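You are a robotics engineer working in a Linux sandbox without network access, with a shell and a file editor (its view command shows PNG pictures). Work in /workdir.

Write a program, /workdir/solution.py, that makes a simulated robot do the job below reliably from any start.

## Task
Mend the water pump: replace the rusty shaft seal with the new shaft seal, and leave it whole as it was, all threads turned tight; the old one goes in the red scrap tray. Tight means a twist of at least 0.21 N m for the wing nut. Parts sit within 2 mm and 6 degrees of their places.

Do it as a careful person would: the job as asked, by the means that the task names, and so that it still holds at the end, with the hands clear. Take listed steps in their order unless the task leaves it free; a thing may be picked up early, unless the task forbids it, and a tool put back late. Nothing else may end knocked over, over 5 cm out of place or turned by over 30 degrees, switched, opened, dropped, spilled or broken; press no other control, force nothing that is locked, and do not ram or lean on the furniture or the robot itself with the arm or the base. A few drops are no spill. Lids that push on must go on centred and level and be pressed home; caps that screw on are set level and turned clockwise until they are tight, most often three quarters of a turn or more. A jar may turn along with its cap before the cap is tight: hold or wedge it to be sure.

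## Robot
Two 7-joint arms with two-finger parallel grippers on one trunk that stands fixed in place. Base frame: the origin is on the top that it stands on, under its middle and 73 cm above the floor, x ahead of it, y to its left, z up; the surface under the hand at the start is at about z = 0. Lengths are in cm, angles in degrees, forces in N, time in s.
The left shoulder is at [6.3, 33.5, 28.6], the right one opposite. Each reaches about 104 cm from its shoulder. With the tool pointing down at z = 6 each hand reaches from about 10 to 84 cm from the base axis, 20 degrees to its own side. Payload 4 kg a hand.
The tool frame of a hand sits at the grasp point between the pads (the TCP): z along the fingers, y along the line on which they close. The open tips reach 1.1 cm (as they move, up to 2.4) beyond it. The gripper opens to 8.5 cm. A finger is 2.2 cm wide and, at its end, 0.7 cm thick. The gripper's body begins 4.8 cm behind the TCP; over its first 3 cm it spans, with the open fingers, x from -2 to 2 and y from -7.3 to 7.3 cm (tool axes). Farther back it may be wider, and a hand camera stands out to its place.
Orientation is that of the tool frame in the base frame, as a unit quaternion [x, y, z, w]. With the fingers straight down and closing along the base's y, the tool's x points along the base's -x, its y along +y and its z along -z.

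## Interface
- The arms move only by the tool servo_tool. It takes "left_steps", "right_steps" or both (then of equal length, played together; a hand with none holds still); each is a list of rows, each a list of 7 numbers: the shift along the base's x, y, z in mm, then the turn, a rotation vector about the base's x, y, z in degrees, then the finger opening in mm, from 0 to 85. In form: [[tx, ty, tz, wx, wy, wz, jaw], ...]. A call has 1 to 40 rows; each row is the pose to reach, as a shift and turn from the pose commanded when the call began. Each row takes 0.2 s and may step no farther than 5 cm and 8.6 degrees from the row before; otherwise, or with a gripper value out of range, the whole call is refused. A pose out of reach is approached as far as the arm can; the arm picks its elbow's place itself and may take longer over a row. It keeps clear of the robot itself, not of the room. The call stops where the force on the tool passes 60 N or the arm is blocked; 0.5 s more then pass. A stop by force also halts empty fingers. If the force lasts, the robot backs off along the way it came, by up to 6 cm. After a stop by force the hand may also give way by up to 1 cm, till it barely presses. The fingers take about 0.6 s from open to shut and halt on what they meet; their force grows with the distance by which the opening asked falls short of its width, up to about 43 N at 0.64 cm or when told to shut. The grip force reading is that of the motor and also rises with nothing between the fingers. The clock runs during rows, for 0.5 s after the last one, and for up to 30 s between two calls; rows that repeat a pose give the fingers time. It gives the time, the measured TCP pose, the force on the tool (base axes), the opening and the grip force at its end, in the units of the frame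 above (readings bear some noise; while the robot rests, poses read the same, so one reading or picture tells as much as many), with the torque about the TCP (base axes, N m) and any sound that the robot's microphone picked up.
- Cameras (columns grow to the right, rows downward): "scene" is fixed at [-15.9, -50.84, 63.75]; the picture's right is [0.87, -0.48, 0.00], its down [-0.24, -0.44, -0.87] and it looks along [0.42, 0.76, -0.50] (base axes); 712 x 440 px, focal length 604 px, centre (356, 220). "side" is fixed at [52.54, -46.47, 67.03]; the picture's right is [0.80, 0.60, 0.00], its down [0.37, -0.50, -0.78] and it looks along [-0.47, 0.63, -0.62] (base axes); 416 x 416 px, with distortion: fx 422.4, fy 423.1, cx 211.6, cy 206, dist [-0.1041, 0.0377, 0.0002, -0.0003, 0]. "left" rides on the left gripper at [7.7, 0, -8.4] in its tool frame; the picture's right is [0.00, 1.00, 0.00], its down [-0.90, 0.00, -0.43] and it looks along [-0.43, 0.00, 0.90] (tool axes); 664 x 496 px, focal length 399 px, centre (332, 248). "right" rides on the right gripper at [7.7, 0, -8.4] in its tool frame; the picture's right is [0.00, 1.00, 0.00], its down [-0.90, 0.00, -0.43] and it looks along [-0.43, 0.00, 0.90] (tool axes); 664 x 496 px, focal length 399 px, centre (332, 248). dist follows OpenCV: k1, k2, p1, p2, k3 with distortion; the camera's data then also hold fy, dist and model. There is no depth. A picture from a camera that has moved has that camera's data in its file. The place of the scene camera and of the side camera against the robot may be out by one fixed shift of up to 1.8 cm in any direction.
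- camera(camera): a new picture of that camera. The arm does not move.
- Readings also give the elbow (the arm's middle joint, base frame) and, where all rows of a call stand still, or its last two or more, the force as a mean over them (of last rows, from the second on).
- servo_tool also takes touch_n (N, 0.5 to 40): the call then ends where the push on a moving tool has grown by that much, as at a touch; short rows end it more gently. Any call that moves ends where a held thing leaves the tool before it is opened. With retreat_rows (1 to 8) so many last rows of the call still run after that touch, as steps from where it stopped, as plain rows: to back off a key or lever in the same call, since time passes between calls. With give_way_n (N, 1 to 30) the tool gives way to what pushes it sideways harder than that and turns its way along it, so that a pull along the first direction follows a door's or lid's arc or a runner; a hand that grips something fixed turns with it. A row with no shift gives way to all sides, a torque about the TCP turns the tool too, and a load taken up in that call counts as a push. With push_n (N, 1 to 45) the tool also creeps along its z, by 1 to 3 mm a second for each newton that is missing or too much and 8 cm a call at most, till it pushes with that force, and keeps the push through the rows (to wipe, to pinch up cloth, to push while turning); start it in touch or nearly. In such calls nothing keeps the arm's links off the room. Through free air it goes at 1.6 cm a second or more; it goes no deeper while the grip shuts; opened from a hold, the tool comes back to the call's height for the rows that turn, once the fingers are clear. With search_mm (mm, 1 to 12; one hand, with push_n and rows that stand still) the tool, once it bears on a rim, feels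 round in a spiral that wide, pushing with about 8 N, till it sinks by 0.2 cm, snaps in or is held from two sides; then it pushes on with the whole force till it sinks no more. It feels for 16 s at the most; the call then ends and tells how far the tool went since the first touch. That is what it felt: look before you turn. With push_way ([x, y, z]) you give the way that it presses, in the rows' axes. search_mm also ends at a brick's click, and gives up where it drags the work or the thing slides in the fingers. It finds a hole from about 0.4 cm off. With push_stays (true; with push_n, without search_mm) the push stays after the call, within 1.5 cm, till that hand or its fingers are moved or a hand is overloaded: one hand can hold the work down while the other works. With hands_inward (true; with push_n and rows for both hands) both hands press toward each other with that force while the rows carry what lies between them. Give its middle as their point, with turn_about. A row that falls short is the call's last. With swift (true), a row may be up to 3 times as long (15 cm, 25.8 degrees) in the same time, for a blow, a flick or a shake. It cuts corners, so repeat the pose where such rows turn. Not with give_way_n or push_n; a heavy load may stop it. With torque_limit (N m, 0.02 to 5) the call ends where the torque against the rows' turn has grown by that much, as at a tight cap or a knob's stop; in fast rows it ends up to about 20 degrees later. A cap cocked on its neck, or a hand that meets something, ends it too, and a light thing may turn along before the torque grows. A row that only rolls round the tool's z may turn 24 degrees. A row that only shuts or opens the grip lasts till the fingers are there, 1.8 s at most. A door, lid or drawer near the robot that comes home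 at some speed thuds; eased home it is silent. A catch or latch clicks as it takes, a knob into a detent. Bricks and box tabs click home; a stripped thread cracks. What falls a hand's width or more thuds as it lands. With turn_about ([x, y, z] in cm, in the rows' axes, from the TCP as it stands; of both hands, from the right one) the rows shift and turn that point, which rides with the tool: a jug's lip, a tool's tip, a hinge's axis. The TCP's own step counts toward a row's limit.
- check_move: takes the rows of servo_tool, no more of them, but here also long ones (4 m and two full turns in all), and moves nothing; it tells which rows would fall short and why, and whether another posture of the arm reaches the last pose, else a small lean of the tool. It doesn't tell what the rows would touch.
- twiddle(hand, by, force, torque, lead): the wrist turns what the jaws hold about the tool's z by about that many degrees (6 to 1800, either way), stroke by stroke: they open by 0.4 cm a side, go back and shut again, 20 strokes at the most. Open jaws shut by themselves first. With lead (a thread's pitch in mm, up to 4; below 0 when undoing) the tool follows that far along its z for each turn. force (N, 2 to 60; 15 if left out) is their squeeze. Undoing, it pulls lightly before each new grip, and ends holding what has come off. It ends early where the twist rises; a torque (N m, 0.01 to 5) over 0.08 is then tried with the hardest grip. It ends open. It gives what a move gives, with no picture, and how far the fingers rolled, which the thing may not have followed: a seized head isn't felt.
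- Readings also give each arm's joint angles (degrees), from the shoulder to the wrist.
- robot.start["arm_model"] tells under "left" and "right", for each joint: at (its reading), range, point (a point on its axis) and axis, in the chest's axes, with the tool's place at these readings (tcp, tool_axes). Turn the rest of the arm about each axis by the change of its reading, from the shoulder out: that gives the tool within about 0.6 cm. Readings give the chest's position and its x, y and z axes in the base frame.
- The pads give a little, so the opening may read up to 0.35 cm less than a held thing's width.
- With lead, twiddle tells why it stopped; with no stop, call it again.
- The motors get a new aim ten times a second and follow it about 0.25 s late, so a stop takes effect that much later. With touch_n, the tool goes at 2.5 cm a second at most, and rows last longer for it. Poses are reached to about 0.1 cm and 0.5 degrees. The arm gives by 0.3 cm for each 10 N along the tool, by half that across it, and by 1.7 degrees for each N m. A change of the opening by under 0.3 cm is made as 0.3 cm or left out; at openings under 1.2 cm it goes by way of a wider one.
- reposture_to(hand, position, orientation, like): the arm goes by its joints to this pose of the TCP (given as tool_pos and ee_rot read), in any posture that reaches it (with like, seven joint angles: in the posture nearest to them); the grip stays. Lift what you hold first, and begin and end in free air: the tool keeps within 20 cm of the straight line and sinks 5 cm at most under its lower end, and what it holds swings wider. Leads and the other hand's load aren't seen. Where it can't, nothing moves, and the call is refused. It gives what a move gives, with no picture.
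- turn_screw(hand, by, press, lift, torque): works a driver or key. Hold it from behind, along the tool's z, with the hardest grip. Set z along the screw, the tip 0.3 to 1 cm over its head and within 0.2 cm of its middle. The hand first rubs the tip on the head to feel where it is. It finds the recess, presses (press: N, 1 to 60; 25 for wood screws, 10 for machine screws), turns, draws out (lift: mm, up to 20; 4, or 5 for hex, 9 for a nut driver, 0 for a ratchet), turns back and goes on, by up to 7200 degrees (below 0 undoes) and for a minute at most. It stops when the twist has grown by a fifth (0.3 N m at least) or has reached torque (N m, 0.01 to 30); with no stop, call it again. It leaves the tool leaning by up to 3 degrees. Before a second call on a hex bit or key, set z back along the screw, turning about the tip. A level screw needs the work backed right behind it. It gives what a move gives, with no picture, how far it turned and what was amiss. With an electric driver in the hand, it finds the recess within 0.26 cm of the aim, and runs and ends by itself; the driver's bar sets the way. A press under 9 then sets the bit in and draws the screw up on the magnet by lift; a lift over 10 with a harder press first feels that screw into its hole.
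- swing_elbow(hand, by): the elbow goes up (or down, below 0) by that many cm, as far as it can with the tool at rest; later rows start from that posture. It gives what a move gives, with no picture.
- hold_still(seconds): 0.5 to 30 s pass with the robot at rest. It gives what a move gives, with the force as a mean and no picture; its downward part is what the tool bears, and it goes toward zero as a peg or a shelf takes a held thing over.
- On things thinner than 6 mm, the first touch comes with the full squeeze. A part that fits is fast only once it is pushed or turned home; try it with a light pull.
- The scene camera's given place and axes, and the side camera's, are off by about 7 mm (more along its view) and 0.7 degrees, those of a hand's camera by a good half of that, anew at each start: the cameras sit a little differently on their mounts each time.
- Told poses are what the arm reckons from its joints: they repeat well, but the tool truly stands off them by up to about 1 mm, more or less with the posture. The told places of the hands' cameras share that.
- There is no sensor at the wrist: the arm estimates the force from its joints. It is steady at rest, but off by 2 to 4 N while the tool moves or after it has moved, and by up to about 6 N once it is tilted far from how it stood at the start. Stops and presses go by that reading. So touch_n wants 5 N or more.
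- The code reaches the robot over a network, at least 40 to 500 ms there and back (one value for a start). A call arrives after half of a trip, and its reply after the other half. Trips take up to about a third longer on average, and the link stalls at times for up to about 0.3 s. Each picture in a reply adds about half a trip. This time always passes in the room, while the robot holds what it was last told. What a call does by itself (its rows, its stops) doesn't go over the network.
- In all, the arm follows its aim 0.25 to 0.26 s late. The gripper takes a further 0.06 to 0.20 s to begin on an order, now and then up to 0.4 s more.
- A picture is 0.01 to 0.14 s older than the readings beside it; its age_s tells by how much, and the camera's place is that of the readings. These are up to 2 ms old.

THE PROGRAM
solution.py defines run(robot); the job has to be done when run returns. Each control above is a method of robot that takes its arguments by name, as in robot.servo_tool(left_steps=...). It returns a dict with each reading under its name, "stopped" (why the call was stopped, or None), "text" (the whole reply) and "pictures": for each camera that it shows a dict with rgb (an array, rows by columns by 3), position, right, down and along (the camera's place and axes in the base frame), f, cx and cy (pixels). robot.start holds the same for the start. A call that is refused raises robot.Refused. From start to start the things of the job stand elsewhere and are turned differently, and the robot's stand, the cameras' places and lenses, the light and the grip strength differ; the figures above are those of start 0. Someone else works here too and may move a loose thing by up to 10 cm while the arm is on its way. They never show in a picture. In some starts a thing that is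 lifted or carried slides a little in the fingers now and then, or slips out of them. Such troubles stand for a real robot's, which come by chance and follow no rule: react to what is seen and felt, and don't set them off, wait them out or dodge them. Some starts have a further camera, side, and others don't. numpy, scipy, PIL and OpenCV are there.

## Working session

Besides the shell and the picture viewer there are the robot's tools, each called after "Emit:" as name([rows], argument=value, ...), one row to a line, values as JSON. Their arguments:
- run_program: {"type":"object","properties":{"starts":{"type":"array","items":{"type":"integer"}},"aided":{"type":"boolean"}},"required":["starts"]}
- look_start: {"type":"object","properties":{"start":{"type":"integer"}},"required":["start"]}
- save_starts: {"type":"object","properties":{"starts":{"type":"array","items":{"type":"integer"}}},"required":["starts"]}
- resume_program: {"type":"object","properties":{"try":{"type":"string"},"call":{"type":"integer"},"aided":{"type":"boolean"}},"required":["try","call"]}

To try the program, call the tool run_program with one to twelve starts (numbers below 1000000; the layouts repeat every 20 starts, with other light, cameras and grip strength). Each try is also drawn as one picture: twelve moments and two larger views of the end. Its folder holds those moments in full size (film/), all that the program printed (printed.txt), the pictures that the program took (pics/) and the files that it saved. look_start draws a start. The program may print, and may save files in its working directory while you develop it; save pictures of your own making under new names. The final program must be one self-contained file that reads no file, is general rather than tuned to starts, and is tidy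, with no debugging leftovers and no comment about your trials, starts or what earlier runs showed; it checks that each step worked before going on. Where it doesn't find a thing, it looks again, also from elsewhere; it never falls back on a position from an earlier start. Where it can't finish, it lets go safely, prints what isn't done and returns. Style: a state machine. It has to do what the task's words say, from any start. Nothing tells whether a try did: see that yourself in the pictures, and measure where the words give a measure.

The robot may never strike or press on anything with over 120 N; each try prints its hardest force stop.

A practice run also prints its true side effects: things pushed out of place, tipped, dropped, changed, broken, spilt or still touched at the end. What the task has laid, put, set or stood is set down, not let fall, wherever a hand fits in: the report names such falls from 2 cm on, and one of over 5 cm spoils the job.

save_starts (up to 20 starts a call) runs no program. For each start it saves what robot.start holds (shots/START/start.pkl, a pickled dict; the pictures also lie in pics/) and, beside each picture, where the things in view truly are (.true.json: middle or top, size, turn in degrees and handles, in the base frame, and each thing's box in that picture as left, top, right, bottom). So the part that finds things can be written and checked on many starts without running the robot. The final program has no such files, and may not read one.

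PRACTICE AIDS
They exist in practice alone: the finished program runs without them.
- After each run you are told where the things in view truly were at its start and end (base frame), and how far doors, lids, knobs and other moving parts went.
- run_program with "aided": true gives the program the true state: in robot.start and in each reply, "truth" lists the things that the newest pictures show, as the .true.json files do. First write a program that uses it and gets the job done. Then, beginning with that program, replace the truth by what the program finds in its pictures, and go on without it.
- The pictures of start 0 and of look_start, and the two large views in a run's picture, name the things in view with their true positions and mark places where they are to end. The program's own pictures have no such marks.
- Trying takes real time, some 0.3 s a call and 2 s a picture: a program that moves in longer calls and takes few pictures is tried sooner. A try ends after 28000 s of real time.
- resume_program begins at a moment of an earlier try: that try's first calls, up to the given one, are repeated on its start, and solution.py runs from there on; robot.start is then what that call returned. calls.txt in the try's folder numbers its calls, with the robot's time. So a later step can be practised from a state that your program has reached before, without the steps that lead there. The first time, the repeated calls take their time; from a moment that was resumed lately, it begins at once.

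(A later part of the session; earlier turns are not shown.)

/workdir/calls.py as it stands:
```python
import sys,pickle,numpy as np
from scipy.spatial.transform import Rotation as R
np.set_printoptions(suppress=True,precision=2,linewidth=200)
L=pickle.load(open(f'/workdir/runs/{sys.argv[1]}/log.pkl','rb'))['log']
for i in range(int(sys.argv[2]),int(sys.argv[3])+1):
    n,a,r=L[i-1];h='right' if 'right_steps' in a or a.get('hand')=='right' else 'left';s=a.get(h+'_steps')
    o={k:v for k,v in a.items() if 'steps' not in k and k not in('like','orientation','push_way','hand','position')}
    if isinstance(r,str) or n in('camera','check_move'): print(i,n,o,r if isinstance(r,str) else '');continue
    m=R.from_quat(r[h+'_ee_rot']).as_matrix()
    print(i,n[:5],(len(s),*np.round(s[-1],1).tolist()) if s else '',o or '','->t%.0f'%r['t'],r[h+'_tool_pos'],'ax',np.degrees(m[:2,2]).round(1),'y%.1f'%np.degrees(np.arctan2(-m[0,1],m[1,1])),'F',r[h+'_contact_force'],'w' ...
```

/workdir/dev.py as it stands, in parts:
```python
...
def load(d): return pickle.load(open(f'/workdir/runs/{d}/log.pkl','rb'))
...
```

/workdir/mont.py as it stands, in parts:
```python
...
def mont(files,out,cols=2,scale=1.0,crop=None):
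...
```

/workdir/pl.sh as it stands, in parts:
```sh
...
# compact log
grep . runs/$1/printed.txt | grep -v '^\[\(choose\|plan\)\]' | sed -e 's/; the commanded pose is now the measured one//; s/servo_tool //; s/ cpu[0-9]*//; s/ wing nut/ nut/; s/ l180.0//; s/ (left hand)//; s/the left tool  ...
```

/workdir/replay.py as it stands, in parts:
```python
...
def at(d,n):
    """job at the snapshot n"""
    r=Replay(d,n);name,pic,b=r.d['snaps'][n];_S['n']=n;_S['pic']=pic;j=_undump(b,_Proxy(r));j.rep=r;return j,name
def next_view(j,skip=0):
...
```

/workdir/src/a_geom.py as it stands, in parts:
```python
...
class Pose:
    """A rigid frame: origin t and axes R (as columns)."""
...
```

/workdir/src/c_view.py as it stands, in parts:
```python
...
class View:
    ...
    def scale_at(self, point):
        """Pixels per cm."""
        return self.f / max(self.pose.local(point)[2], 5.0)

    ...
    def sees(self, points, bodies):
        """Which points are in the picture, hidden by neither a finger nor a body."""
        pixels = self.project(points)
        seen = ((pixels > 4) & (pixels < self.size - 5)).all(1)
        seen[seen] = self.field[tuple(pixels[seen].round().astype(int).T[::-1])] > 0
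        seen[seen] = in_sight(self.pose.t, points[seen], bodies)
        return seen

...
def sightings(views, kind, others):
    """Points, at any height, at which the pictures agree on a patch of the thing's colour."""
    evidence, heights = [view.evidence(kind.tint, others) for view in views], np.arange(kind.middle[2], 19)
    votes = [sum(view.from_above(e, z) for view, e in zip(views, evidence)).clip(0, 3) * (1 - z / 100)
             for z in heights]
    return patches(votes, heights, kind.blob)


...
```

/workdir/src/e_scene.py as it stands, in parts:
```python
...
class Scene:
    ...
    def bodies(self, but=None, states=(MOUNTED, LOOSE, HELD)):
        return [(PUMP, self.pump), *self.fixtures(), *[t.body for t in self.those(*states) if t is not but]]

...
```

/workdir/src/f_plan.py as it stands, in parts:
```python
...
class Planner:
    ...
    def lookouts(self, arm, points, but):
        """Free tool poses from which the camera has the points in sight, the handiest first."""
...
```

Emit:
run_program(starts=[0,2,3,5,6,7,10,12,14,15,17,19], aided=true)

```text
start 0: the program ran to its end; ended at 1253 s after 478 calls; force stops 0; side effects: none; picture: runs/027_start0/film.png
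truly, at the start (base frame, cm): new shaft seal middle [28.1, 5.7, 0.8], turned -69.0 degrees; brass impeller middle [24.0, -7.0, 13.2], turned -90.0 degrees; pump cover middle [22.8, -7.0, 13.4], turned -90.0 degrees; wing nut middle [24.0, -1.4, 15.0], turned -90.0 degrees; wing nut middle [24.0, -12.6, 15.0], turned -90.0 degrees; red scrap tray top [23.8, 16.3, 0.4], turned 98.0 degrees; leaflet middle [42.8, 6.3, 13.3], turned -91.0 degrees; red scrap tray middle [23.8, 16.3, 1.5], turned 98.0 degrees
truly, at the end (base frame, cm): new shaft seal middle [24.0, -7.0, 11.5], turned 13.0 degrees; pump cover middle [3.9, -15.6, 3.0], turned -110.0 degrees; wing nut middle [32.4, -18.4, 1.0], turned 12.0 degrees; wing nut middle [24.0, -22.1, 1.0], turned 30.0 degrees; rusty shaft seal middle [23.8, 16.4, 1.2], turned 2.0 degrees; red scrap tray top [23.8, 16.3, 0.4], turned 98.0 degrees; red scrap tray middle [23.8, 16.3, 1.5], turned 98.0 degrees
e_up] #475 t1241 cpu297 left impeller bench (0.58 14.00 16.16 y-180.0 l165.0) w8.47
[let_go] #475 t1241 cpu297 left impeller bench (0.58 14.00 16.16 y-180.0 l165.0) w8.47
[withdraw] #476 t1243 cpu297 left impeller bench (0.58 14.00 16.16 y-180.0 l165.0) w8.47
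[report] #478 t1253 cpu297 left impeller bench (0.58 14.00 30.00 y-180.0 l165.0) w8.47
Not done: the impeller is not on the pump; the cover is not on the pump; the first wing nut is not on the pump; the second wing nut is not on the pump.

start 2: the program ran to its end; ended at 1532 s after 575 calls; force stops 0; side effects: pu seal on the floor; picture: runs/027_start2/film.png
truly, at the start (base frame, cm): new shaft seal middle [12.9, -2.7, 0.8], turned 51.0 degrees; brass impeller middle [29.0, -12.0, 13.2], turned -90.0 degrees; pump cover middle [27.8, -12.0, 13.4], turned -90.0 degrees; wing nut middle [29.0, -6.4, 15.0], turned -90.0 degrees; wing nut middle [29.0, -17.6, 15.0], turned -90.0 degrees; red scrap tray top [32.6, 18.6, 0.4], turned -82.0 degrees; red scrap tray middle [32.6, 18.6, 1.5], turned -82.0 degrees; leaflet middle [54.3, -14.1, 13.3], turned -88.0 degrees
truly, at the end (base frame, cm): new shaft seal middle [-44.7, -8.3, -72.2], turned 50.0 degrees; brass impeller middle [12.0, -14.1, 1.0], turned -110.0 degrees; pump cover middle [50.8, 19.9, 3.0], turned -168.0 degrees; wing nut middle [28.4, -0.8, 1.0], turned -129.0 degrees; wing nut middle [3.1, -10.6, 1.0], turned 86.0 degrees; red scrap tray top [32.6, 18.7, 0.4], turned -82.0 degrees; red scrap tray middle [32.6, 18.7, 1.5], turned -82.0 degrees
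seal bench (0.58 14.00 16.16 y-180.0 l165.0) w8.51
[let_go] #572 t1520 cpu361 left new seal bench (0.58 14.00 16.16 y-180.0 l165.0) w8.51
[withdraw] #573 t1523 cpu361 left new seal bench (0.58 14.00 16.16 y-180.0 l165.0) w8.51
[report] #575 t1532 cpu362 left new seal bench (0.58 14.00 30.00 y-180.0 l165.0) w8.51
Not done: the new seal is not on the pump; the impeller is not on the pump; the cover is not on the pump; the first wing nut is not on the pump; the second wing nut is not on the pump.

start 3: the program ran to its end; ended at 989 s after 439 calls; force stops 0; side effects: none; picture: runs/027_start3/film.png
truly, at the start (base frame, cm): new shaft seal middle [23.5, -17.7, 0.8], turned 120.0 degrees; brass impeller middle [29.0, -2.0, 13.2], turned -90.0 degrees; pump cover middle [27.8, -2.0, 13.4], turned -90.0 degrees; wing nut middle [29.0, 3.6, 15.0], turned -90.0 degrees; wing nut middle [29.0, -7.6, 15.0], turned -90.0 degrees; red scrap tray top [23.9, 20.6, 0.4], turned -81.0 degrees; leaflet middle [56.3, -1.5, 13.3], turned -78.0 degrees
truly, at the end (base frame, cm): new shaft seal middle [29.0, -2.0, 11.5], turned -154.0 degrees; brass impeller middle [29.0, -2.0, 13.2], turned 150.0 degrees; pump cover middle [27.8, -2.0, 13.4], turned -90.0 degrees; wing nut middle [29.0, -7.6, 15.7], turned 118.0 degrees; wing nut middle [29.0, 3.6, 15.7], turned -51.0 degrees; rusty shaft seal middle [24.2, 17.9, 1.2], turned -70.0 degrees; red scrap tray top [23.9, 20.6, 0.4], turned -81.0 degrees; red scrap tray middle [23.9, 20.6, 1.5], turned -81.0 degrees; leaflet middle [56.3, -1.5, 13.3], turned -78.0 degrees
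0.7, 0.4, 3.0]
   pic78 inspect second wing nut (29.06 3.58 14.68 y39.3 l0.0) s0.65 err [ 0.06 -0.02 -0.07] ty39 tl0
[choose] #437 t982 cpu225 left second wing nut pump (28.80 3.37 22.71 y40.2 l169.9) w4.52
[choose] #437 t982 cpu225 left second wing nut pump (28.80 3.37 22.71 y40.2 l169.9) w4.52
[withdraw] #437 t982 cpu225 left second wing nut pump (28.80 3.37 22.71 y40.2 l169.9) w4.52
[report] #439 t989 cpu225 left second wing nut pump (28.80 3.37 30.00 y40.2 l169.9) w4.52
The pump is mended.

start 5: the program ran to its end; ended at 2933 s after 1046 calls; force stops 0; side effects: none; picture: runs/027_start5/film.png
truly, at the start (base frame, cm): new shaft seal middle [29.1, -1.1, 0.8], turned 105.0 degrees; pump cover middle [22.8, -12.0, 13.4], turned -90.0 degrees; wing nut middle [24.0, -6.4, 15.0], turned -90.0 degrees; wing nut middle [24.0, -17.6, 15.0], turned -90.0 degrees; red scrap tray top [18.0, 16.9, 0.4], turned -92.0 degrees; leaflet middle [49.3, -1.2, 13.3], turned -81.0 degrees
truly, at the end (base frame, cm): new shaft seal middle [24.0, -12.0, 11.5], turned 101.0 degrees; pump cover middle [22.8, -12.0, 13.4], turned -90.0 degrees; wing nut middle [21.0, 3.1, 1.0], turned -171.0 degrees; wing nut middle [26.1, -13.1, 15.1], turned -83.0 degrees; rusty shaft seal middle [18.0, 17.0, 1.2], turned -151.0 degrees; red scrap tray top [18.0, 16.9, 0.4], turned -92.0 degrees; red scrap tray middle [18.0, 16.9, 1.5], turned -92.0 degrees
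 find the first wing nut anywhere.
[give_up] #1043 t2921 cpu713 left first wing nut bench (-7.85 14.04 18.41 y15.0 l165.0) w8.48
[let_go] #1043 t2921 cpu713 left first wing nut bench (-7.85 14.04 18.41 y15.0 l165.0) w8.48
[withdraw] #1044 t2924 cpu713 left first wing nut bench (-7.85 14.04 18.41 y15.0 l165.0) w8.48
[report] #1046 t2933 cpu713 left first wing nut bench (-7.85 14.04 30.00 y15.0 l165.0) w8.48
Not done: the first wing nut is not on the pump; the second wing nut is not on the pump.

start 6: the program ran to its end; ended at 1071 s after 458 calls; force stops 0; side effects: none; picture: runs/027_start6/film.png
truly, at the start (base frame, cm): new shaft seal middle [14.9, -25.6, 0.8], turned 119.0 degrees; pump cover middle [17.8, -17.0, 13.4], turned -90.0 degrees; wing nut middle [19.0, -11.4, 15.0], turned -90.0 degrees; wing nut middle [19.0, -22.6, 15.0], turned -90.0 degrees; red scrap tray top [16.7, 3.0, 0.4], turned 17.0 degrees; leaflet middle [42.1, -19.8, 13.3], turned -72.0 degrees
truly, at the end (base frame, cm): new shaft seal middle [19.0, -17.0, 11.5], turned -41.0 degrees; brass impeller middle [19.0, -17.0, 13.2], turned -91.0 degrees; pump cover middle [17.8, -17.0, 13.4], turned -90.0 degrees; wing nut middle [19.0, -22.6, 15.7], turned 99.0 degrees; wing nut middle [19.0, -11.4, 15.7], turned -80.0 degrees; rusty shaft seal middle [16.5, 2.9, 1.2], turned 43.0 degrees; red scrap tray top [16.5, 2.9, 0.4], turned 17.0 degrees; leaflet middle [42.1, -19.8, 13.3], turned -72.0 degrees; red scrap tray middle [16.5, 2.9, 1.5], turned 17.0 degrees
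81 inspect second wing nut (19.01 -11.47 14.67 y8.7 l0.0) s0.71 err [ 0.01 -0.07 -0.08] ty10 tl0
[choose] #456 t1063 cpu204 left second wing nut pump (19.21 -11.42 22.17 y-170.7 l175.1) w4.52
[choose] #456 t1063 cpu204 left second wing nut pump (19.21 -11.42 22.17 y-170.7 l175.1) w4.52
[withdraw] #456 t1063 cpu204 left second wing nut pump (19.21 -11.42 22.17 y-170.7 l175.1) w4.52
[report] #458 t1071 cpu204 left second wing nut pump (19.21 -11.42 30.00 y-170.7 l175.1) w4.52
The pump is mended.

start 7: the program ran to its end; ended at 1270 s after 517 calls; force stops 0; side effects: none; picture: runs/027_start7/film.png
truly, at the start (base frame, cm): new shaft seal middle [4.0, -16.1, 0.8], turned 170.0 degrees; pump cover middle [17.8, -17.0, 13.4], turned -90.0 degrees; wing nut middle [19.0, -11.4, 15.0], turned -90.0 degrees; wing nut middle [19.0, -22.6, 15.0], turned -90.0 degrees; red scrap tray top [14.3, 13.0, 0.4], turned -112.0 degrees; leaflet middle [45.6, -19.4, 13.3], turned -78.0 degrees
truly, at the end (base frame, cm): new shaft seal middle [19.0, -17.0, 11.5], turned -81.0 degrees; brass impeller middle [19.0, -17.0, 13.2], turned -150.0 degrees; pump cover middle [17.8, -17.0, 13.4], turned -90.0 degrees; wing nut middle [19.0, -11.4, 15.7], turned 105.0 degrees; wing nut middle [19.0, -22.6, 15.7], turned -79.0 degrees; rusty shaft seal middle [13.4, 10.6, 1.2], turned 171.0 degrees; red scrap tray top [14.3, 13.0, 0.4], turned -112.0 degrees; leaflet middle [45.6, -19.4, 13.3], turned -78.0 degrees; red scrap tray middle [14.3, 13.0, 1.5], turned -112.0 degrees
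  pic89 inspect second wing nut (18.99 -11.37 14.66 y13.4 l0.0) s0.72 err [-0.    0.03 -0.09] ty-165 tl0
[choose] #515 t1262 cpu349 left second wing nut pump (19.12 -11.40 22.28 y14.8 l180.0) w4.52
[choose] #515 t1262 cpu349 left second wing nut pump (19.12 -11.40 22.28 y14.8 l180.0) w4.52
[withdraw] #515 t1262 cpu349 left second wing nut pump (19.12 -11.40 22.28 y14.8 l180.0) w4.52
[report] #517 t1270 cpu349 left second wing nut pump (19.12 -11.40 30.00 y14.8 l180.0) w4.52
The pump is mended.

start 10: the program ran to its end; ended at 889 s after 410 calls; force stops 0; side effects: none; picture: runs/027_start10/film.png
truly, at the start (base frame, cm): new shaft seal middle [33.6, 7.5, 0.8], turned 98.0 degrees; brass impeller middle [29.0, -7.0, 13.2], turned -90.0 degrees; pump cover middle [27.8, -7.0, 13.4], turned -90.0 degrees; wing nut middle [29.0, -1.4, 15.0], turned -90.0 degrees; wing nut middle [29.0, -12.6, 15.0], turned -90.0 degrees; red scrap tray top [14.0, 12.6, 0.4], turned 93.0 degrees; leaflet middle [51.9, 7.0, 13.3], turned -85.0 degrees
truly, at the end (base frame, cm): brass impeller middle [29.0, -7.0, 13.2], turned -91.0 degrees; pump cover middle [27.8, -7.0, 13.4], turned -90.0 degrees; wing nut middle [29.0, -1.4, 15.7], turned 122.0 degrees; wing nut middle [29.0, -12.6, 15.7], turned -64.0 degrees; rusty shaft seal middle [14.1, 10.1, 1.2], turned 26.0 degrees; red scrap tray top [14.0, 12.6, 0.4], turned 93.0 degrees; leaflet middle [51.9, 7.0, 13.3], turned -85.0 degrees; red scrap tray middle [14.0, 12.6, 1.5], turned 93.0 degrees
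red one
   pic71 inspect second wing nut (29.00 -1.42 14.72 y31.5 l0.0) s0.67 err [-0.   -0.02 -0.03] ty-148 tl0
[choose] #408 t881 cpu119 left second wing nut pump (29.01 -1.30 22.17 y33.8 l178.2) w4.51
[choose] #408 t881 cpu119 left second wing nut pump (29.01 -1.30 22.17 y33.8 l178.2) w4.51
[withdraw] #408 t881 cpu119 left second wing nut pump (29.01 -1.30 22.17 y33.8 l178.2) w4.51
[report] #410 t889 cpu119 left second wing nut pump (29.01 -1.30 30.00 y33.8 l178.2) w4.51
The pump is mended.

start 12: the program ran to its end; ended at 961 s after 384 calls; force stops 0; side effects: none; picture: runs/027_start12/film.png
truly, at the start (base frame, cm): new shaft seal middle [33.1, -28.4, 0.8], turned -3.0 degrees; pump cover middle [22.8, -17.0, 13.4], turned -90.0 degrees; wing nut middle [24.0, -11.4, 15.0], turned -90.0 degrees; wing nut middle [24.0, -22.6, 15.0], turned -90.0 degrees; red scrap tray top [23.8, 4.1, 0.4], turned -169.0 degrees; leaflet middle [51.8, -24.6, 13.3], turned -101.0 degrees
truly, at the end (base frame, cm): new shaft seal middle [24.0, -17.0, 11.5], turned -8.0 degrees; brass impeller middle [24.0, -17.0, 13.2], turned -150.0 degrees; pump cover middle [22.8, -17.0, 13.4], turned -90.0 degrees; wing nut middle [24.0, -11.4, 15.7], turned 111.0 degrees; wing nut middle [24.0, -22.6, 15.7], turned 103.0 degrees; rusty shaft seal middle [23.5, 3.5, 1.2], turned -170.0 degrees; red scrap tray top [23.7, 4.2, 0.4], turned -169.0 degrees; red scrap tray middle [23.7, 4.2, 1.5], turned -169.0 degrees; leaflet middle [51.8, -24.6, 13.3], turned -101.0 degrees
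c65 inspect second wing nut (24.01 -11.44 14.68 y19.6 l0.0) s0.73 err [ 0.01 -0.04 -0.07] ty-159 tl0
[choose] #382 t953 cpu189 left second wing nut pump (23.97 -11.42 21.89 y-158.7 l180.0) w4.52
[choose] #382 t953 cpu189 left second wing nut pump (23.97 -11.42 21.89 y-158.7 l180.0) w4.52
[withdraw] #382 t953 cpu189 left second wing nut pump (23.97 -11.42 21.89 y-158.7 l180.0) w4.52
[report] #384 t961 cpu189 left second wing nut pump (23.97 -11.42 30.00 y-158.7 l180.0) w4.52
The pump is mended.

start 14: the program ran to its end; ended at 1967 s after 663 calls; force stops 0; side effects: pu seal old was dropped, not set down; picture: runs/027_start14/film.png
truly, at the start (base frame, cm): new shaft seal middle [31.7, 8.0, 0.8], turned -150.0 degrees; pump cover middle [22.8, -7.0, 13.4], turned -90.0 degrees; wing nut middle [24.0, -1.4, 15.0], turned -90.0 degrees; wing nut middle [24.0, -12.6, 15.0], turned -90.0 degrees; red scrap tray top [35.2, 21.8, 0.4], turned -52.0 degrees; leaflet middle [46.2, -14.7, 13.3], turned -92.0 degrees; red scrap tray middle [35.2, 21.8, 1.5], turned -52.0 degrees
truly, at the end (base frame, cm): new shaft seal middle [31.7, 8.0, 0.8], turned -150.0 degrees; brass impeller middle [49.1, 27.9, 1.0], turned -30.0 degrees; pump cover middle [3.8, -15.7, 3.0], turned -110.0 degrees; wing nut middle [20.3, 10.2, 1.0], turned 71.0 degrees; wing nut middle [24.0, -22.1, 1.0], turned 130.0 degrees; red scrap tray top [35.2, 21.8, 0.4], turned -52.0 degrees

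[let_go] #660 t1950 cpu314 left rusty seal bench (-24.28 12.42 15.88 y-60.0 l165.0) w8.48
[withdraw] #661 t1957 cpu314 left rusty seal bench (-24.28 12.42 15.88 y-60.0 l165.0) w8.48
[report] #663 t1967 cpu315 left rusty seal bench (-24.28 12.42 30.00 y-60.0 l165.0) w8.48
Not done: the new seal is not on the pump; the impeller is not on the pump; the cover is not on the pump; the first wing nut is not on the pump; the second wing nut is not on the pump; the rusty seal is not in the scrap tray.

start 15: the program ran to its end; ended at 1440 s after 512 calls; force stops 0; side effects: pu seal old was dropped, not set down; picture: runs/027_start15/film.png
truly, at the start (base frame, cm): new shaft seal middle [29.5, -29.5, 0.8], turned -38.0 degrees; brass impeller middle [29.0, -17.0, 13.2], turned -90.0 degrees; pump cover middle [27.8, -17.0, 13.4], turned -90.0 degrees; wing nut middle [29.0, -11.4, 15.0], turned -90.0 degrees; wing nut middle [29.0, -22.6, 15.0], turned -90.0 degrees; red scrap tray top [23.3, 8.6, 0.4], turned -69.0 degrees; leaflet middle [53.8, -7.4, 13.3], turned -97.0 degrees
truly, at the end (base frame, cm): new shaft seal middle [29.0, -17.0, 11.5], turned -13.0 degrees; brass impeller middle [29.0, -17.0, 13.2], turned -91.0 degrees; pump cover middle [27.8, -17.0, 13.4], turned -90.0 degrees; wing nut middle [35.9, 12.1, 1.0], turned -63.0 degrees; wing nut middle [23.2, -21.5, 1.8], turned 144.0 degrees; rusty shaft seal middle [23.5, 8.3, 1.2], turned -71.0 degrees; red scrap tray top [23.3, 8.7, 0.4], turned -69.0 degrees; leaflet middle [53.8, -7.4, 13.3], turned -97.0 degrees; red scrap tray middle [23.3, 8.7, 1.5], turned -69.0 degrees
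ing up: no hand can get at the first wing nut.
[give_up] #509 t1425 cpu270 left rusty seal bench (28.97 -16.91 21.94 y-95.4 l179.9) w4.72
[let_go] #509 t1425 cpu270 left rusty seal bench (28.97 -16.91 21.94 y-95.4 l179.9) w4.72
[withdraw] #510 t1434 cpu270 left rusty seal bench (28.97 -16.91 21.94 y-95.4 l179.9) w7.23
[report] #512 t1440 cpu270 left rusty seal bench (28.97 -16.91 30.00 y-95.4 l179.9) w7.23
Not done: the first wing nut is not on the pump; the second wing nut is not on the pump.

start 17: the program ran to its end; ended at 1536 s after 595 calls; force stops 0; side effects: pu seal old was dropped, not set down; picture: runs/027_start17/film.png
truly, at the start (base frame, cm): new shaft seal middle [14.3, -14.8, 0.8], turned -79.0 degrees; brass impeller middle [29.0, -12.0, 13.2], turned -90.0 degrees; pump cover middle [27.8, -12.0, 13.4], turned -90.0 degrees; wing nut middle [29.0, -6.4, 15.0], turned -90.0 degrees; wing nut middle [29.0, -17.6, 15.0], turned -90.0 degrees; red scrap tray top [24.7, 9.4, 0.4], turned 128.0 degrees; leaflet middle [57.4, 0.8, 13.3], turned -90.0 degrees
truly, at the end (base frame, cm): new shaft seal middle [14.3, -14.8, 0.8], turned -79.0 degrees; brass impeller middle [14.0, 2.0, 1.0], turned -30.0 degrees; pump cover middle [35.1, 25.2, 3.0], turned -50.0 degrees; wing nut middle [40.0, 3.0, 1.0], turned -151.0 degrees; wing nut middle [25.0, -27.0, 1.0], turned -170.0 degrees; red scrap tray top [24.7, 9.4, 0.4], turned 128.0 degrees; red scrap tray middle [24.7, 9.4, 1.5], turned 128.0 degrees
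.52
[let_go] #592 t1525 cpu195 left rusty seal bench (-4.22 11.82 17.86 y150.0 l180.0) w8.52
[withdraw] #593 t1528 cpu195 left rusty seal bench (-4.22 11.82 17.86 y150.0 l180.0) w8.52
[report] #595 t1536 cpu195 left rusty seal bench (-4.22 11.82 30.00 y150.0 l180.0) w8.52
Not done: the new seal is not on the pump; the impeller is not on the pump; the cover is not on the pump; the first wing nut is not on the pump; the second wing nut is not on the pump; the rusty seal is not in the scrap tray.

start 19: the program ran to its end; ended at 1419 s after 506 calls; force stops 0; side effects: none; picture: runs/027_start19/film.png
truly, at the start (base frame, cm): new shaft seal middle [6.0, -16.3, 0.8], turned 164.0 degrees; pump cover middle [17.8, -12.0, 13.4], turned -90.0 degrees; wing nut middle [19.0, -6.4, 15.0], turned -90.0 degrees; wing nut middle [19.0, -17.6, 15.0], turned -90.0 degrees; red scrap tray top [24.1, 17.9, 0.4], turned -52.0 degrees; leaflet middle [46.1, -5.8, 13.3], turned -96.0 degrees
truly, at the end (base frame, cm): new shaft seal middle [19.0, -12.0, 11.5], turned -143.0 degrees; brass impeller middle [19.0, -12.0, 13.2], turned -90.0 degrees; pump cover middle [17.8, -12.0, 13.4], turned -90.0 degrees; wing nut middle [19.0, -6.4, 15.7], turned 106.0 degrees; wing nut middle [19.0, -17.6, 15.7], turned -78.0 degrees; rusty shaft seal middle [20.4, 24.1, 1.6], turned -160.0 degrees; red scrap tray top [21.3, 21.4, 0.4], turned -67.0 degrees; leaflet middle [47.5, -6.2, 13.3], turned -99.0 degrees; red scrap tray middle [21.3, 21.4, 1.5], turned -67.0 degrees
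ic90 inspect second wing nut (18.97 -6.43 14.71 y17.0 l0.0) s0.77 err [-0.03 -0.03 -0.04] ty-164 tl0
[choose] #504 t1411 cpu475 left second wing nut pump (19.14 -6.47 22.88 y-163.7 l174.8) w4.52
[choose] #504 t1411 cpu475 left second wing nut pump (19.14 -6.47 22.88 y-163.7 l174.8) w4.52
[withdraw] #504 t1411 cpu475 left second wing nut pump (19.14 -6.47 22.88 y-163.7 l174.8) w4.52
[report] #506 t1419 cpu475 left second wing nut pump (19.14 -6.47 30.00 y-163.7 l174.8) w4.52
The pump is mended.
```

```bash
cd /workdir; cat drops.py; grep -c DROP runs/027_*/printed.txt | tr '\n' ' '; python3 drops.py '027_start0' '027_start14' '027_start17' | cut -c1-190
```

```text
import sys,re,glob,os
num=lambda s:[float(x) for x in re.findall(r'-?\d+\.?\d*',s)]
for d in sorted(sum((glob.glob(f'/workdir/runs/{a}') for a in sys.argv[1:]),[]),key=lambda d:num(d)):
    T=[l.strip() for l in open(d+'/printed.txt').read().split('\n') if l];o='';on=False
    for l in T:
        l=l.replace(' wing nut',' nut')
        if l.startswith('DROP'): a=num(l);o+='\n  DROP %s(%.0f,%.0f,%.0f) '%(l[5:].split('(')[0],*a[:3]);on=l[5:].split(' (')[0]
        elif not on: 
            if l.startswith('Giving'): o+='\n  '+l
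        elif l.startswith('[search]'): o+='S'+l.split()[1]+' '
        elif ' relocate ' in l:
            if 'fallen' in l or 'missing' in l: o+='no '
            else: a=num(l.split('(')[1]);o+='@(%.0f,%.0f,%.1f l%.0f s%.2f%s) '%(*a[:3],a[4],a[5],' ERR%.1f tl%.0f'%(max(map(abs,a[6:9])),a[10]) if len(a)>10 and (max(map(abs,a[6:9]))>.6 or abs(a[10]-a[4])>12) else '')
        elif l.startswith('[approach]'):
            if on in l: o+='a'
            else: o+=' => next';on=False
        elif l.startswith('[take]'): a=num(l.split('(')[1]);o+='T%s(%s %s t%.0f w%.1f) '%(l.split()[1],l.split()[4][0],l.split(' (')[0].split()[-1],180-a[4],a[5]-1.3)
        elif l.startswith('[carry]'): o+='c%s '%l.split()[-1]
        elif l.startswith('[recover]'): o+='R%s '%l.split()[-1]
        elif l.startswith('[set_down]'): o+='D(t%.0f) '%(180-num(l.split('(')[1])[4])
        elif l.startswith('[mount]'): o+='M '
        elif ' hold ' in l: o+='h%s(l%.0f/%s) '%(l.split()[2][0],num(l.split('(')[1])[4],l.split('tl')[-1] if 'tl' in l else '')
        elif re.match(r'\w+: ',l) and 'lost what' not in l: o+='!'+l[:40]+' '
        elif l.startswith('Giving'): o+=l
    print(os.path.basename(d),o.replace('Rw0.00 ','').replace('take: the fingers did not get the','miss'))
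runs/027_start0/printed.txt:4 runs/027_start10/printed.txt:2 runs/027_start12/printed.txt:3 runs/027_start14/printed.txt:2 runs/027_start15/printed.txt:6 runs/027_start17/printed.txt:1 runs/027_start19/printed.txt:6 runs/027_start2/printed.txt:5 runs/027_start3/printed.txt:5 runs/027_start5/printed.txt:4 runs/027_start6/printed.txt:5 runs/027_start7/printed.txt:7 027_start0 
  DROP second nut (32,-17,21) S#127 @(32,-18,0.0 l0 s0.72)  => next
  DROP rusty seal (25,-5,23) S#185 @(31,-4,0.6 l29 s0.77) aT#203(l tray t10 w2.6) hF(l30/30) cw2.56 hT(l0/0) D(t20) S#217 @(24,16,0.4 l0 s0.84)  => next
  DROP new seal (26,-2,20) S#243 @(27,8,-0.0 l0 s0.81 ERR0.1 tl180) aT#258(l pump t0 w2.6) cw2.43 hT(l0/180) M  => next
  DROP impeller (27,-14,22) S#290 @(33,-12,1.9 l44 s0.70) aT#303(l bench t10 w2.2) !miss impell S#309 no S#398 no no Giving up: could not find the impeller anywhere.
027_start14 
  DROP second nut (24,0,21) S#133 @(20,10,0.0 l0 s0.75)  => next
  DROP rusty seal (30,-1,18) S#194 !scan: there is no free way Rw8.51 !scan: there is no free way Rw8.48 !scan: there is no free way Rw8.48 !scan: there is no free way Rw8.48 !scan: there is
027_start17 
  DROP rusty seal (29,-12,22) S#178 !scan: there is no free way Rw8.52 !scan: there is no free way Rw8.52 S#415 !scan: there is no free way Rw8.52 no !scan: there is no free way Rw8.52 !scan
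```

```bash
cd /workdir && cat mont.py | head -20; sed -n '/DROP impeller/,$p' runs/027_start0/printed.txt | grep -v '^$' | grep -v '^\[choose' | head -36 | cut -c1-170; ls runs/027_start0/pics | sed -n '100,140p' | grep png | tr '\n' ' '
```

```text
import sys,cv2,numpy as np
def mont(files,out,cols=2,scale=1.0,crop=None):
    ims=[]
    for f in files:
        im=cv2.imread(f) if isinstance(f,str) else f
        if crop: im=im[crop[1]:crop[3],crop[0]:crop[2]]
        im=cv2.resize(im,None,fx=scale,fy=scale,interpolation=cv2.INTER_CUBIC if scale>1 else cv2.INTER_AREA)
        if isinstance(f,str): cv2.putText(im,f[-34:],(3,12),0,0.4,(255,0,255),1)
        ims.append(im)
    h=max(i.shape[0] for i in ims);w=max(i.shape[1] for i in ims)
    rows=(len(ims)+cols-1)//cols
    M=np.zeros((rows*h,cols*w,3),np.uint8)
    for k,i in enumerate(ims): M[k//cols*h:k//cols*h+i.shape[0],k%cols*w:k%cols*w+i.shape[1]]=i
    cv2.imwrite(out,M)
if __name__=='__main__':
    out=sys.argv[1];cols=int(sys.argv[2]);sc=float(sys.argv[3]);a=sys.argv[4:];crop=None
    if ',' in a[0]: crop=[int(x) for x in a[0].split(',')];a=a[1:]
    mont(a,out,cols,sc,crop)
DROP impeller (26.74 -13.72 22.30 y157.4 l179.9)
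carry: the left hand has lost what it held
[recover] #286 t707 cpu92 left impeller pump (26.07 -12.08 22.42 y157.5 l179.9) w0.00
[search] #290 t710 cpu93 left impeller bench (26.08 -12.08 22.42 y157.5 l179.9) w1.27
[scan] #290 t710 cpu93 left impeller bench (26.08 -12.08 22.42 y157.5 l179.9) w1.27
[scan] #293 t714 cpu93 left impeller bench (30.28 -13.20 25.86 y165.0 l180.0) w8.51
[scan] #296 t718 cpu94 left impeller bench (33.50 -7.79 24.16 y-150.0 l165.0) w8.51
   pic48 relocate impeller loose (33.42 -11.54 1.90 y-172.3 l43.6) s0.70 err [ 0.07  0.   -0.01] ty66 tl44
[plan] #299 t724 cpu138 left impeller bench (28.29 -3.79 24.16 y-105.0 l165.0) w8.51
[approach] #299 t724 cpu140 left impeller bench (28.29 -3.79 24.16 y-105.0 l165.0) w8.51
[take] #303 t761 cpu141 left impeller bench (32.05 -11.35 10.48 y160.7 l170.0) w3.55
take: the fingers did not get the impeller
[recover] #306 t767 cpu141 left impeller bench (32.02 -11.34 5.48 y160.3 l170.0) w0.00
[search] #309 t770 cpu141 left impeller bench (32.05 -11.33 10.55 y160.1 l170.0) w1.27
[scan] #309 t770 cpu141 left impeller bench (32.05 -11.33 10.55 y160.1 l170.0) w1.27
[scan] #312 t774 cpu142 left impeller bench (32.83 -11.47 18.41 y165.0 l165.0) w8.47
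[scan] #315 t781 cpu143 left impeller bench (32.98 -7.15 17.86 y-90.0 l180.0) w8.47
[scan] #320 t792 cpu146 left impeller bench (31.85 -15.73 17.86 y75.0 l180.0) w8.47
[scan] #323 t800 cpu149 left impeller bench (20.07 -18.84 18.41 y60.0 l165.0) w8.47
[scan] #326 t806 cpu150 left impeller bench (12.12 -6.85 18.41 y45.0 l165.0) w8.47
[scan] #328 t810 cpu153 left impeller bench (15.81 3.90 17.86 y15.0 l180.0) w8.47
[scan] #328 t810 cpu154 left impeller bench (15.81 3.90 17.86 y15.0 l180.0) w8.47
[scan] #331 t818 cpu157 left impeller bench (24.09 -6.84 31.41 y60.0 l165.0) w8.47
[scan] #331 t818 cpu158 left impeller bench (24.09 -6.84 31.41 y60.0 l165.0) w8.47
[scan] #334 t828 cpu161 left impeller bench (-7.85 -13.96 18.41 y15.0 l165.0) w8.47
[scan] #339 t843 cpu163 left impeller bench (27.82 -28.78 17.86 y60.0 l180.0) w8.47
   calibrated right (23.98 -6.94 0.00 y-0.0 l0.0) [-0.14  0.06 -0.34] [-0.35 -0.43  0.13] leaflet (34.33 6.98 0.00 y-2.1 l0.0)
[scan] #367 t921 cpu170 right impeller bench (33.28 -44.22 16.16 y165.0 l165.0) w8.51
[scan] #370 t927 cpu172 right impeller bench (47.85 -38.00 18.41 y-180.0 l165.0) w8.51
[scan] #370 t927 cpu173 right impeller bench (47.85 -38.00 18.41 y-180.0 l165.0) w8.51
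[scan] #383 t962 cpu176 left impeller bench (32.22 33.28 16.16 y-105.0 l165.0) w8.47
[scan] #386 t969 cpu178 left impeller bench (49.13 39.21 17.86 y-105.0 l180.0) w8.47
[scan] #389 t976 cpu180 left impeller bench (25.08 41.87 18.41 y-60.0 l165.0) w8.47
   pic69 relocate impeller fallen
[scan] #394 t987 cpu221 left impeller bench (13.28 17.78 16.16 y165.0 l165.0) w8.47
[search] #398 t1024 cpu222 left impeller bench (0.58 14.00 16.16 y-180.0 l165.0) w8.47
334_left.png 337_left.png 340_left.png 344_left.png 348_left.png 355_left.png 358_left.png 361_left.png 366_left.png 369_left.png 373_left.png 375_left.png 378_left.png 381_left.png 386_left.png 402_right.png 406_right.png 408_right.png 410_right.png 416_right.png 419_right.png 
```

```bash
cd /workdir && cat > pv.py <<'E'
"""pv.py run cols scale pic...: montage of the program's pictures by their number"""
import sys,glob,os
from mont import mont
F=[f for f in sorted(glob.glob(f'runs/{sys.argv[1]}/pics/*.png'),key=lambda f:int(os.path.basename(f).split('_')[0])) if '/000_' not in f]
mont([F[int(i)] for i in sys.argv[4:]],'v/m.png',int(sys.argv[2]),float(sys.argv[3]))
E
python3 pv.py 027_start0 3 0.62 48 49 50 51 52 56; python3 calls.py 027_start0 303 309 | cut -c1-200
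```

```text
303 camera {'camera': 'left'} 
304 servo (1, -0.3, 0.1, -15.0, 0.0, 0.0, -0.4, 35.0)  ->t762 [32.03, -11.36, 8.96] ax [ 9.4 -3. ] y160.5 F [-1.9, 0.1, -0.5] w 3.55 g 0.1 
305 servo (11, 0.0, 0.0, -35.0, 0.0, 0.0, 0.0, 35.0) {'touch_n': 10} ->t765 [32.02, -11.38, 5.43] ax [ 9.4 -3. ] y160.5 F [0.1, -0.1, -0.9] w 3.55 g 0.0 
306 servo (2, 0.0, 0.0, 0.0, 0.0, 0.0, 0.0, 0.0)  ->t767 [31.99, -11.33, 5.49] ax [ 9.4 -3.4] y160.1 F [1.6, -0.1, -0.4] w 0.0 g 34.7 
307 servo (2, 0.0, 0.0, 0.0, 0.0, 0.0, 0.0, 13.0)  ->t768 [31.99, -11.33, 5.47] ax [ 9.3 -3.4] y160.1 F [1.6, -0.1, -0.4] w 1.27 g 0.0 
308 servo (4, 0.0, 0.0, 50.0, 0.0, 0.0, 0.0, 13.0)  ->t770 [32.05, -11.33, 10.55] ax [ 9.4 -3.4] y160.1 F [-0.9, -1.0, -2.4] w 1.27 g 0.1 
309 camera {'camera': 'left'} 
```

View /workdir/v/m.png

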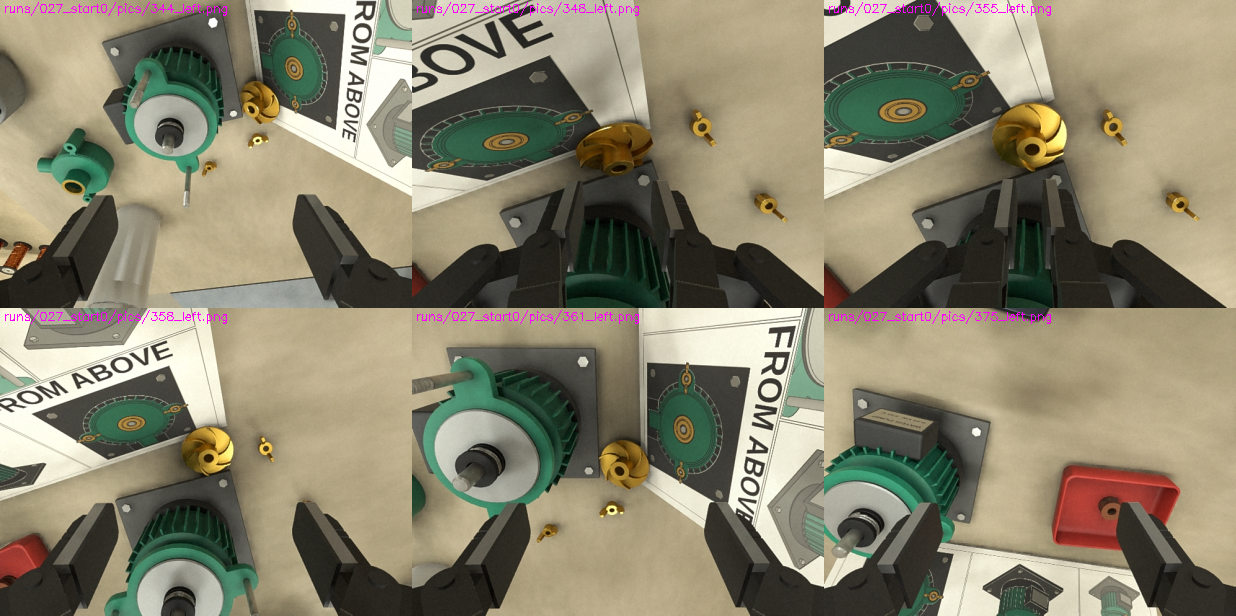

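```bash
cd /workdir && cat > t23.py <<'E'
from replay import *
r,c,skip,n=sys.argv[1].split(':');j,name=at(r,int(c));th=j.thing;o=j.scene.bodies(th)
vs=[next_view(j,int(skip))]+[next_view(j) for _ in range(int(n)-1)]
for p in sightings(vs,th.kind,o):
    g=Pose(p-th.kind.middle);print(p,[(round(v.scale_at(p)),round(v.sees(g(th.kind.cloud),o).mean(),2)) for v in vs],len(list(j.planner.lookouts(j.arm,g(th.kind.cloud),th))))
E
python3 t23.py 027_start0:309:1:3
```

```text
[ 33.75 -12.     0.6 ] [(14, np.float64(0.62)), (14, np.float64(0.6)), (13, np.float64(0.61))] 0
```

```bash
cd /workdir && for s in 14 17; do sed -n '/DROP rusty/,$p' runs/027_start$s/printed.txt | grep -v '^$' | grep -v '^\[choose\|^\[recover' | sed 's/left rusty seal bench//; s/cpu[0-9]* //' | cut -c1-110 | awk '/no free way/{printf " NOWAY";next}{printf "\n%s",$0}' | uniq | head -30; done
```

```text
DROP rusty seal (30.15 -0.76 17.94 y-72.5 l180.0)
   >> #189 servo_tool heard: thud
carry: the left hand has lost what it held
[search] #194 t576  (31.34 1.05 21.94 y-69.9 l179.9) w1.28
[scan] #194 t576  (31.34 1.05 21.94 y-69.9 l179.9) w1.28
[scan] #197 t581  (30.20 5.24 17.86 y-75.0 l180.0) w8.48
[scan] #202 t591  (31.18 0.99 18.41 y-165.0 l165.0) w8.48
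   calibrated right (23.90 -7.01 0.00 y0.2 l0.0) [-0.15 -0.32  0.6 ] [ 0.16  0.01 -0.21] leaflet (37.03 -14.58
   pic35 review second wing nut loose -> loose (20.48 10.52 0.00 y166.4 l0.0) s0.60 err [ 0.18  0.32 -0.05] ty NOWAY
[scan] #250 t734 right rusty seal bench (-16.19 -33.27 20.93 y75.0 l165.1) w8.51 NOWAY
[scan] #264 t777  (28.66 -18.89 21.14 y-179.9 l164.9) w8.48 NOWAY
[scan] #271 t795  (18.14 -12.95 21.17 y135.0 l164.9) w8.48
   pic41 review impeller loose -> loose (49.28 28.07 -0.00 y59.8 l0.0) s0.61 err [ 0.18  0.17 -0.05] ty60 tl0 NOWAY
[scan] #276 t812  (15.72 -2.30 21.15 y60.1 l165.0) w8.48 NOWAY
[scan] #282 t831  (30.66 -6.87 22.83 y-0.1 l179.9) w8.48
[scan] #285 t837  (16.60 -2.60 29.16 y-30.0 l165.0) w8.48
[scan] #289 t852  (-7.85 -14.00 18.41 y0.0 l165.0) w8.48
[scan] #294 t868  (26.22 -27.18 17.86 y30.0 l180.0) w8.48
[scan] #297 t877  (25.00 -41.85 18.41 y90.0 l165.0) w8.48
[scan] #310 t923 right rusty seal bench (48.00 -46.66 26.89 y90.0 l180.0) w8.51
[scan] #310 t923 right rusty seal bench (48.00 -46.66 26.89 y90.0 l180.0) w8.51 NOWAY
[scan] #322 t966  (36.01 31.05 21.15 y-135.0 l165.0) w8.48
   pic52 review impeller loose -> loose (49.02 28.03 -0.00 y60.1 l0.0) s0.75 err [-0.08  0.13 -0.05] ty60 tl0 NOWAY
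[scan] #327 t981  (49.10 39.16 22.89 y-105.0 l179.8) w8.48
[scan] #345 t1028  (-20.27 4.82 17.59 y30.0 l180.0) w8.48
   pic58 review impeller loose -> loose (49.40 27.96 -0.01 y57.8 l0.0) s0.60 err [ 0.3   0.06 -0.06] ty60 tl0
[scan] #347 t1034  (-2.43 15.71 16.16 y30.0 l165.0) w8.48
   pic59 review scrap tray loose -> loose (35.11 21.31 -0.01 y127.4 l0.1) s0.57 
   pic61 review cover loose -> loose (5.10 -16.24 -0.02 y-20.0 l0.2) s0.76 err [ 0.18 -0.14 -0.02] ty-20 tl0

DROP rusty seal (29.05 -11.99 22.31 y105.0 l180.0)
   >> #173 servo_tool heard: thud
carry: the left hand has lost what it held
[search] #178 t482  (29.06 -10.15 22.32 y106.8 l179.9) w1.28
[scan] #178 t482  (29.06 -10.15 22.32 y106.8 l179.9) w1.28
[scan] #181 t486  (30.19 -14.36 28.86 y105.0 l180.0) w8.52
[scan] #184 t491  (24.77 -17.57 27.16 y60.0 l165.0) w8.52
[scan] #187 t497  (20.77 -12.37 27.16 y15.0 l165.0) w8.52
[scan] #190 t506  (26.17 -28.20 17.86 y105.0 l180.0) w8.52
[scan] #196 t519  (8.77 -14.21 16.16 y15.0 l165.0) w8.52
[scan] #198 t526  (16.48 0.01 16.16 y0.0 l165.0) w8.52
[scan] #201 t537  (39.97 -11.86 18.41 y120.0 l165.0) w8.52
   calibrated right (29.03 -11.98 0.00 y0.1 l0.0) [ 0.11 -0.12 -0.73] [ 0.02  0.18 -0.46] leaflet (48.52 0.45  NOWAY
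[scan] #260 t684  (-6.98 -20.21 30.50 y-150.2 l165.2) w8.52
[scan] #279 t732 right rusty seal bench (-17.11 -35.33 27.14 y-30.0 l165.0) w8.52
[scan] #291 t767  (-7.85 -13.96 18.41 y15.0 l165.0) w8.52
[scan] #299 t784  (33.78 -27.18 17.86 y150.0 l180.0) w8.52
[scan] #312 t826 right rusty seal bench (28.08 -45.08 17.86 y135.0 l180.0) w8.52
[scan] #315 t832 right rusty seal bench (47.85 -38.00 18.41 y-180.0 l165.0) w8.52
[scan] #352 t926 right rusty seal bench (-19.99 -41.33 21.88 y90.0 l165.0) w8.52
[scan] #360 t947  (32.22 33.28 16.16 y-105.0 l165.0) w8.52 NOWAY
[scan] #371 t976  (-0.40 -14.29 20.88 y-179.9 l165.1) w8.52
[scan] #381 t999  (7.06 -5.47 24.49 y-150.0 l165.0) w8.52
[scan] #402 t1047  (-24.31 45.00 17.88 y0.0 l165.0) w8.52
[search] #415 t1085  (-7.85 13.96 18.41 y-15.0 l165.0) w8.52
[scan] #415 t1085  (-7.85 13.96 18.41 y-15.0 l165.0) w8.52
[scan] #422 t1103  (21.63 -5.86 27.16 y-30.0 l165.0) w8.52
[scan] #425 t1108  (24.84 -11.28 28.86 y15.0 l180.0) w8.52
[scan] #428 t1113  (27.93 -14.36 28.86 y75.0 l180.0) w8.52
```

```bash
cd /workdir && cat > tr.py <<'E'
"""tr.py run name from: true places of a thing in the pictures"""
import sys,pickle
L=pickle.load(open(f'runs/{sys.argv[1]}/log.pkl','rb'))['log'];k=-1;last=None;o=''
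for i,(n,a,r) in enumerate(L):
    if n=='camera':
        k+=1
        if i>=int(sys.argv[3]):
            T=[(tuple(round(c,1) for c in t['centre']),t['tilt']) for t in r['truth'] if sys.argv[2] in t['name'] and 'centre' in t]
            if T and T!=last: o+='\n%s: '%T;last=T
            if T: o+='%d '%k
print(sys.argv[1],o)
E
python3 tr.py 027_start14 rusty 190; python3 tr.py 027_start17 rusty 175; python3 tr.py 027_start2 'new shaft' 150 | tail -3; python3 mont.py v/m.png 2 0.8 $(ls runs/027_start14/film/* | tail -1) $(ls runs/027_start17/film/* | tail -1); ls runs/027_start14/film/
```

```text
027_start14 
[((67.1, -1.0, 1.2), 90)]: 49 50 51 52 53 54 55 56 57 58 59 60 61 62 63 64 65 66 67 68 69 70 
027_start17 
[((59.3, -16.4, 1.5), 90)]: 48 49 50 
027_start2 
[((12.9, -2.7, 0.8), 0)]: 28 29 30 31 32 33 34 35 36 37 38 39 40 41 42 43 44 45 46 47 48 49 50 51 52 53 54 55 56 57 58 59 
[((-44.7, -8.3, -72.2), 0)]: 60 61 62 63 64 65 66 67 68 69 70 71 72 73 74 75 76 77 78 79 80 81 82 83 84 85 86 87 88 89 90 91 92 93 94 95 96 97 98 99 100 101 102 103 104 105 106 107 108 
00_0s.png
01_62s.png
02_109s.png
03_184s.png
04_306s.png
05_487s.png
06_670s.png
07_933s.png
08_1157s.png
09_1427s.png
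10_1667s.png
11_1967s.png
```

View /workdir/v/m.png

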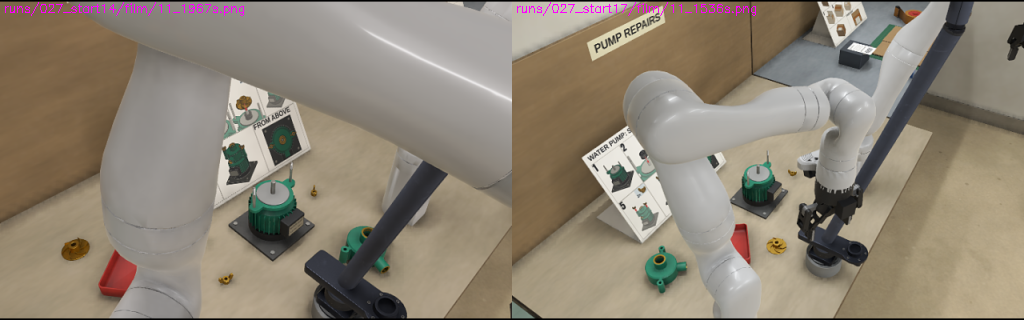

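```bash
cd /workdir && python3 drops.py '027_start5' '027_start15' '027_start19' | cut -c1-1100
```

```text
027_start5 
  DROP first nut (24,-19,20) S#79 @(19,-30,0.7 l91 s0.77) aT#93(l bench t10 w3.2) hF(l90/92) cw3.00 hT(l36/48) D(t63) S#111 @(31,8,-0.0 l0 s0.73)  => next
  DROP rusty seal (24,-6,22) S#227 @(25,22,-0.0 l0 s0.89) aT#255(l tray t10 w2.5) cw2.56 hT(l0/1) D(t10)  => next
  DROP cover (26,-20,26) S#388 @(18,-29,5.6 l139 s0.89) aT#401(l open t0 w2.1) hF(l142/136) cw1.64 hT(l81/66) D(t61) S#417 @(22,-33,5.6 l139 s0.71) aT#434(l open t5 w2.3) hU(l139/146) cw1.56 hF(l54/78) D(t79) S#451 @(38,40,5.5 l139 s0.76) aT#468(l bench t20 w2.3) hF(l144/150) cw1.56 hT(l36/40) D(t89) S#484 @(36,37,-0.0 l0 s0.84) aT#499(l pump t0 w3.4) cw3.12 hT(l0/0) M  => next
  DROP first nut (27,-12,21) S#529 !scan: there is no free way Rw8.48 !scan: there is no free way Rw8.48 S#637 !scan: the left arm fell short Rw8.48 S#788 !scan: there is no free way Rw8.48 !scan: there is no free way Rw8.48 S#886 !scan: the left arm fell short Rw8.48 no Giving up: could not find the first nut anywhere.
027_start15 
  DROP first nut (19,-18,20) S#72 !scan: there is no free way Rw8.51 @(23,-21,0.8 l1 s0.66)  => next
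  DROP second nut (32,-8,21) S#276 @(28,-5,0.7 l90 s0.74) aT#290(l bench t10 w3.2) hF(l64/72) cw1.41 hT(l18/26) D(t56) S#305 @(36,12,0.0 l0 s0.74)  => next
  DROP impeller (34,-8,21) S#347 @(35,-6,0.0 l0 s0.73)  => next
  DROP rusty seal (24,7,20) S#372 @(24,8,0.4 l0 s0.82)  => next
  DROP new seal (30,-22,22) S#399 @(43,-14,1.1 l90 s0.70) aT#412(l bench t15 w2.6) hF(l92/89) cw2.69 hT(l36/145) D(t41) S#428 @(15,-3,0.0 l0 s0.88 ERR0.0 tl180) aT#441(l pump t0 w2.5) cw2.43 hT(l0/180) M  => next
  DROP cover (9,-16,21) S#485 @(12,-17,0.0 l0 s0.68) aT#496(l pump t0 w3.4) cw3.36 hT(l0/1) M Giving up: no hand can get at the first nut.
027_start19 
  DROP first nut (21,-21,20) S#72 @(21,-21,-0.0 l0 s0.75)  => next
  DROP second nut (19,-1,20) S#134 @(19,1,0.0 l0 s0.73)  => next
  DROP cover (39,12,24) S#160 @(22,6,5.9 l153 s0.69) aT#182(l open t25 w2.4) hF(l27/155) cw2.20 hF(l18/164) D(t30) S#195 @(38,28,6.0 l171 s0.60) aT#210(l open t25 w2.4) hU(l171/180) cw2.36 hT(l75/65) D(t90) S#226 @(40,50,5.6 l138 s0.72) aT#244(l bench t10 w2.3) hF(l145/147) cw1.56 hT(l45/47) D(t90) S#260 @(43,36,0.0 l0 s0.67)  => next
  DROP rusty seal (26,12,13) S#305 @(25,12,1.3 l91 s0.78) aT#317(l tray t35 w1.7) hF(l88/90) cw1.52 hT(l72/108) D(t18) S#330 @(20,25,1.6 l90 s0.76)  => next
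  DROP new seal (6,-16,8) S#356 @(6,-16,-0.0 l0 s0.86) aT#373(l pump t0 w2.6) cw2.44 hT(l0/0) M  => next
  DROP cover (45,27,31) S#422 @(43,27,0.0 l0 s0.66) aT#437(l pump t0 w3.4) cw3.36 hT(l0/0) M  => next
```

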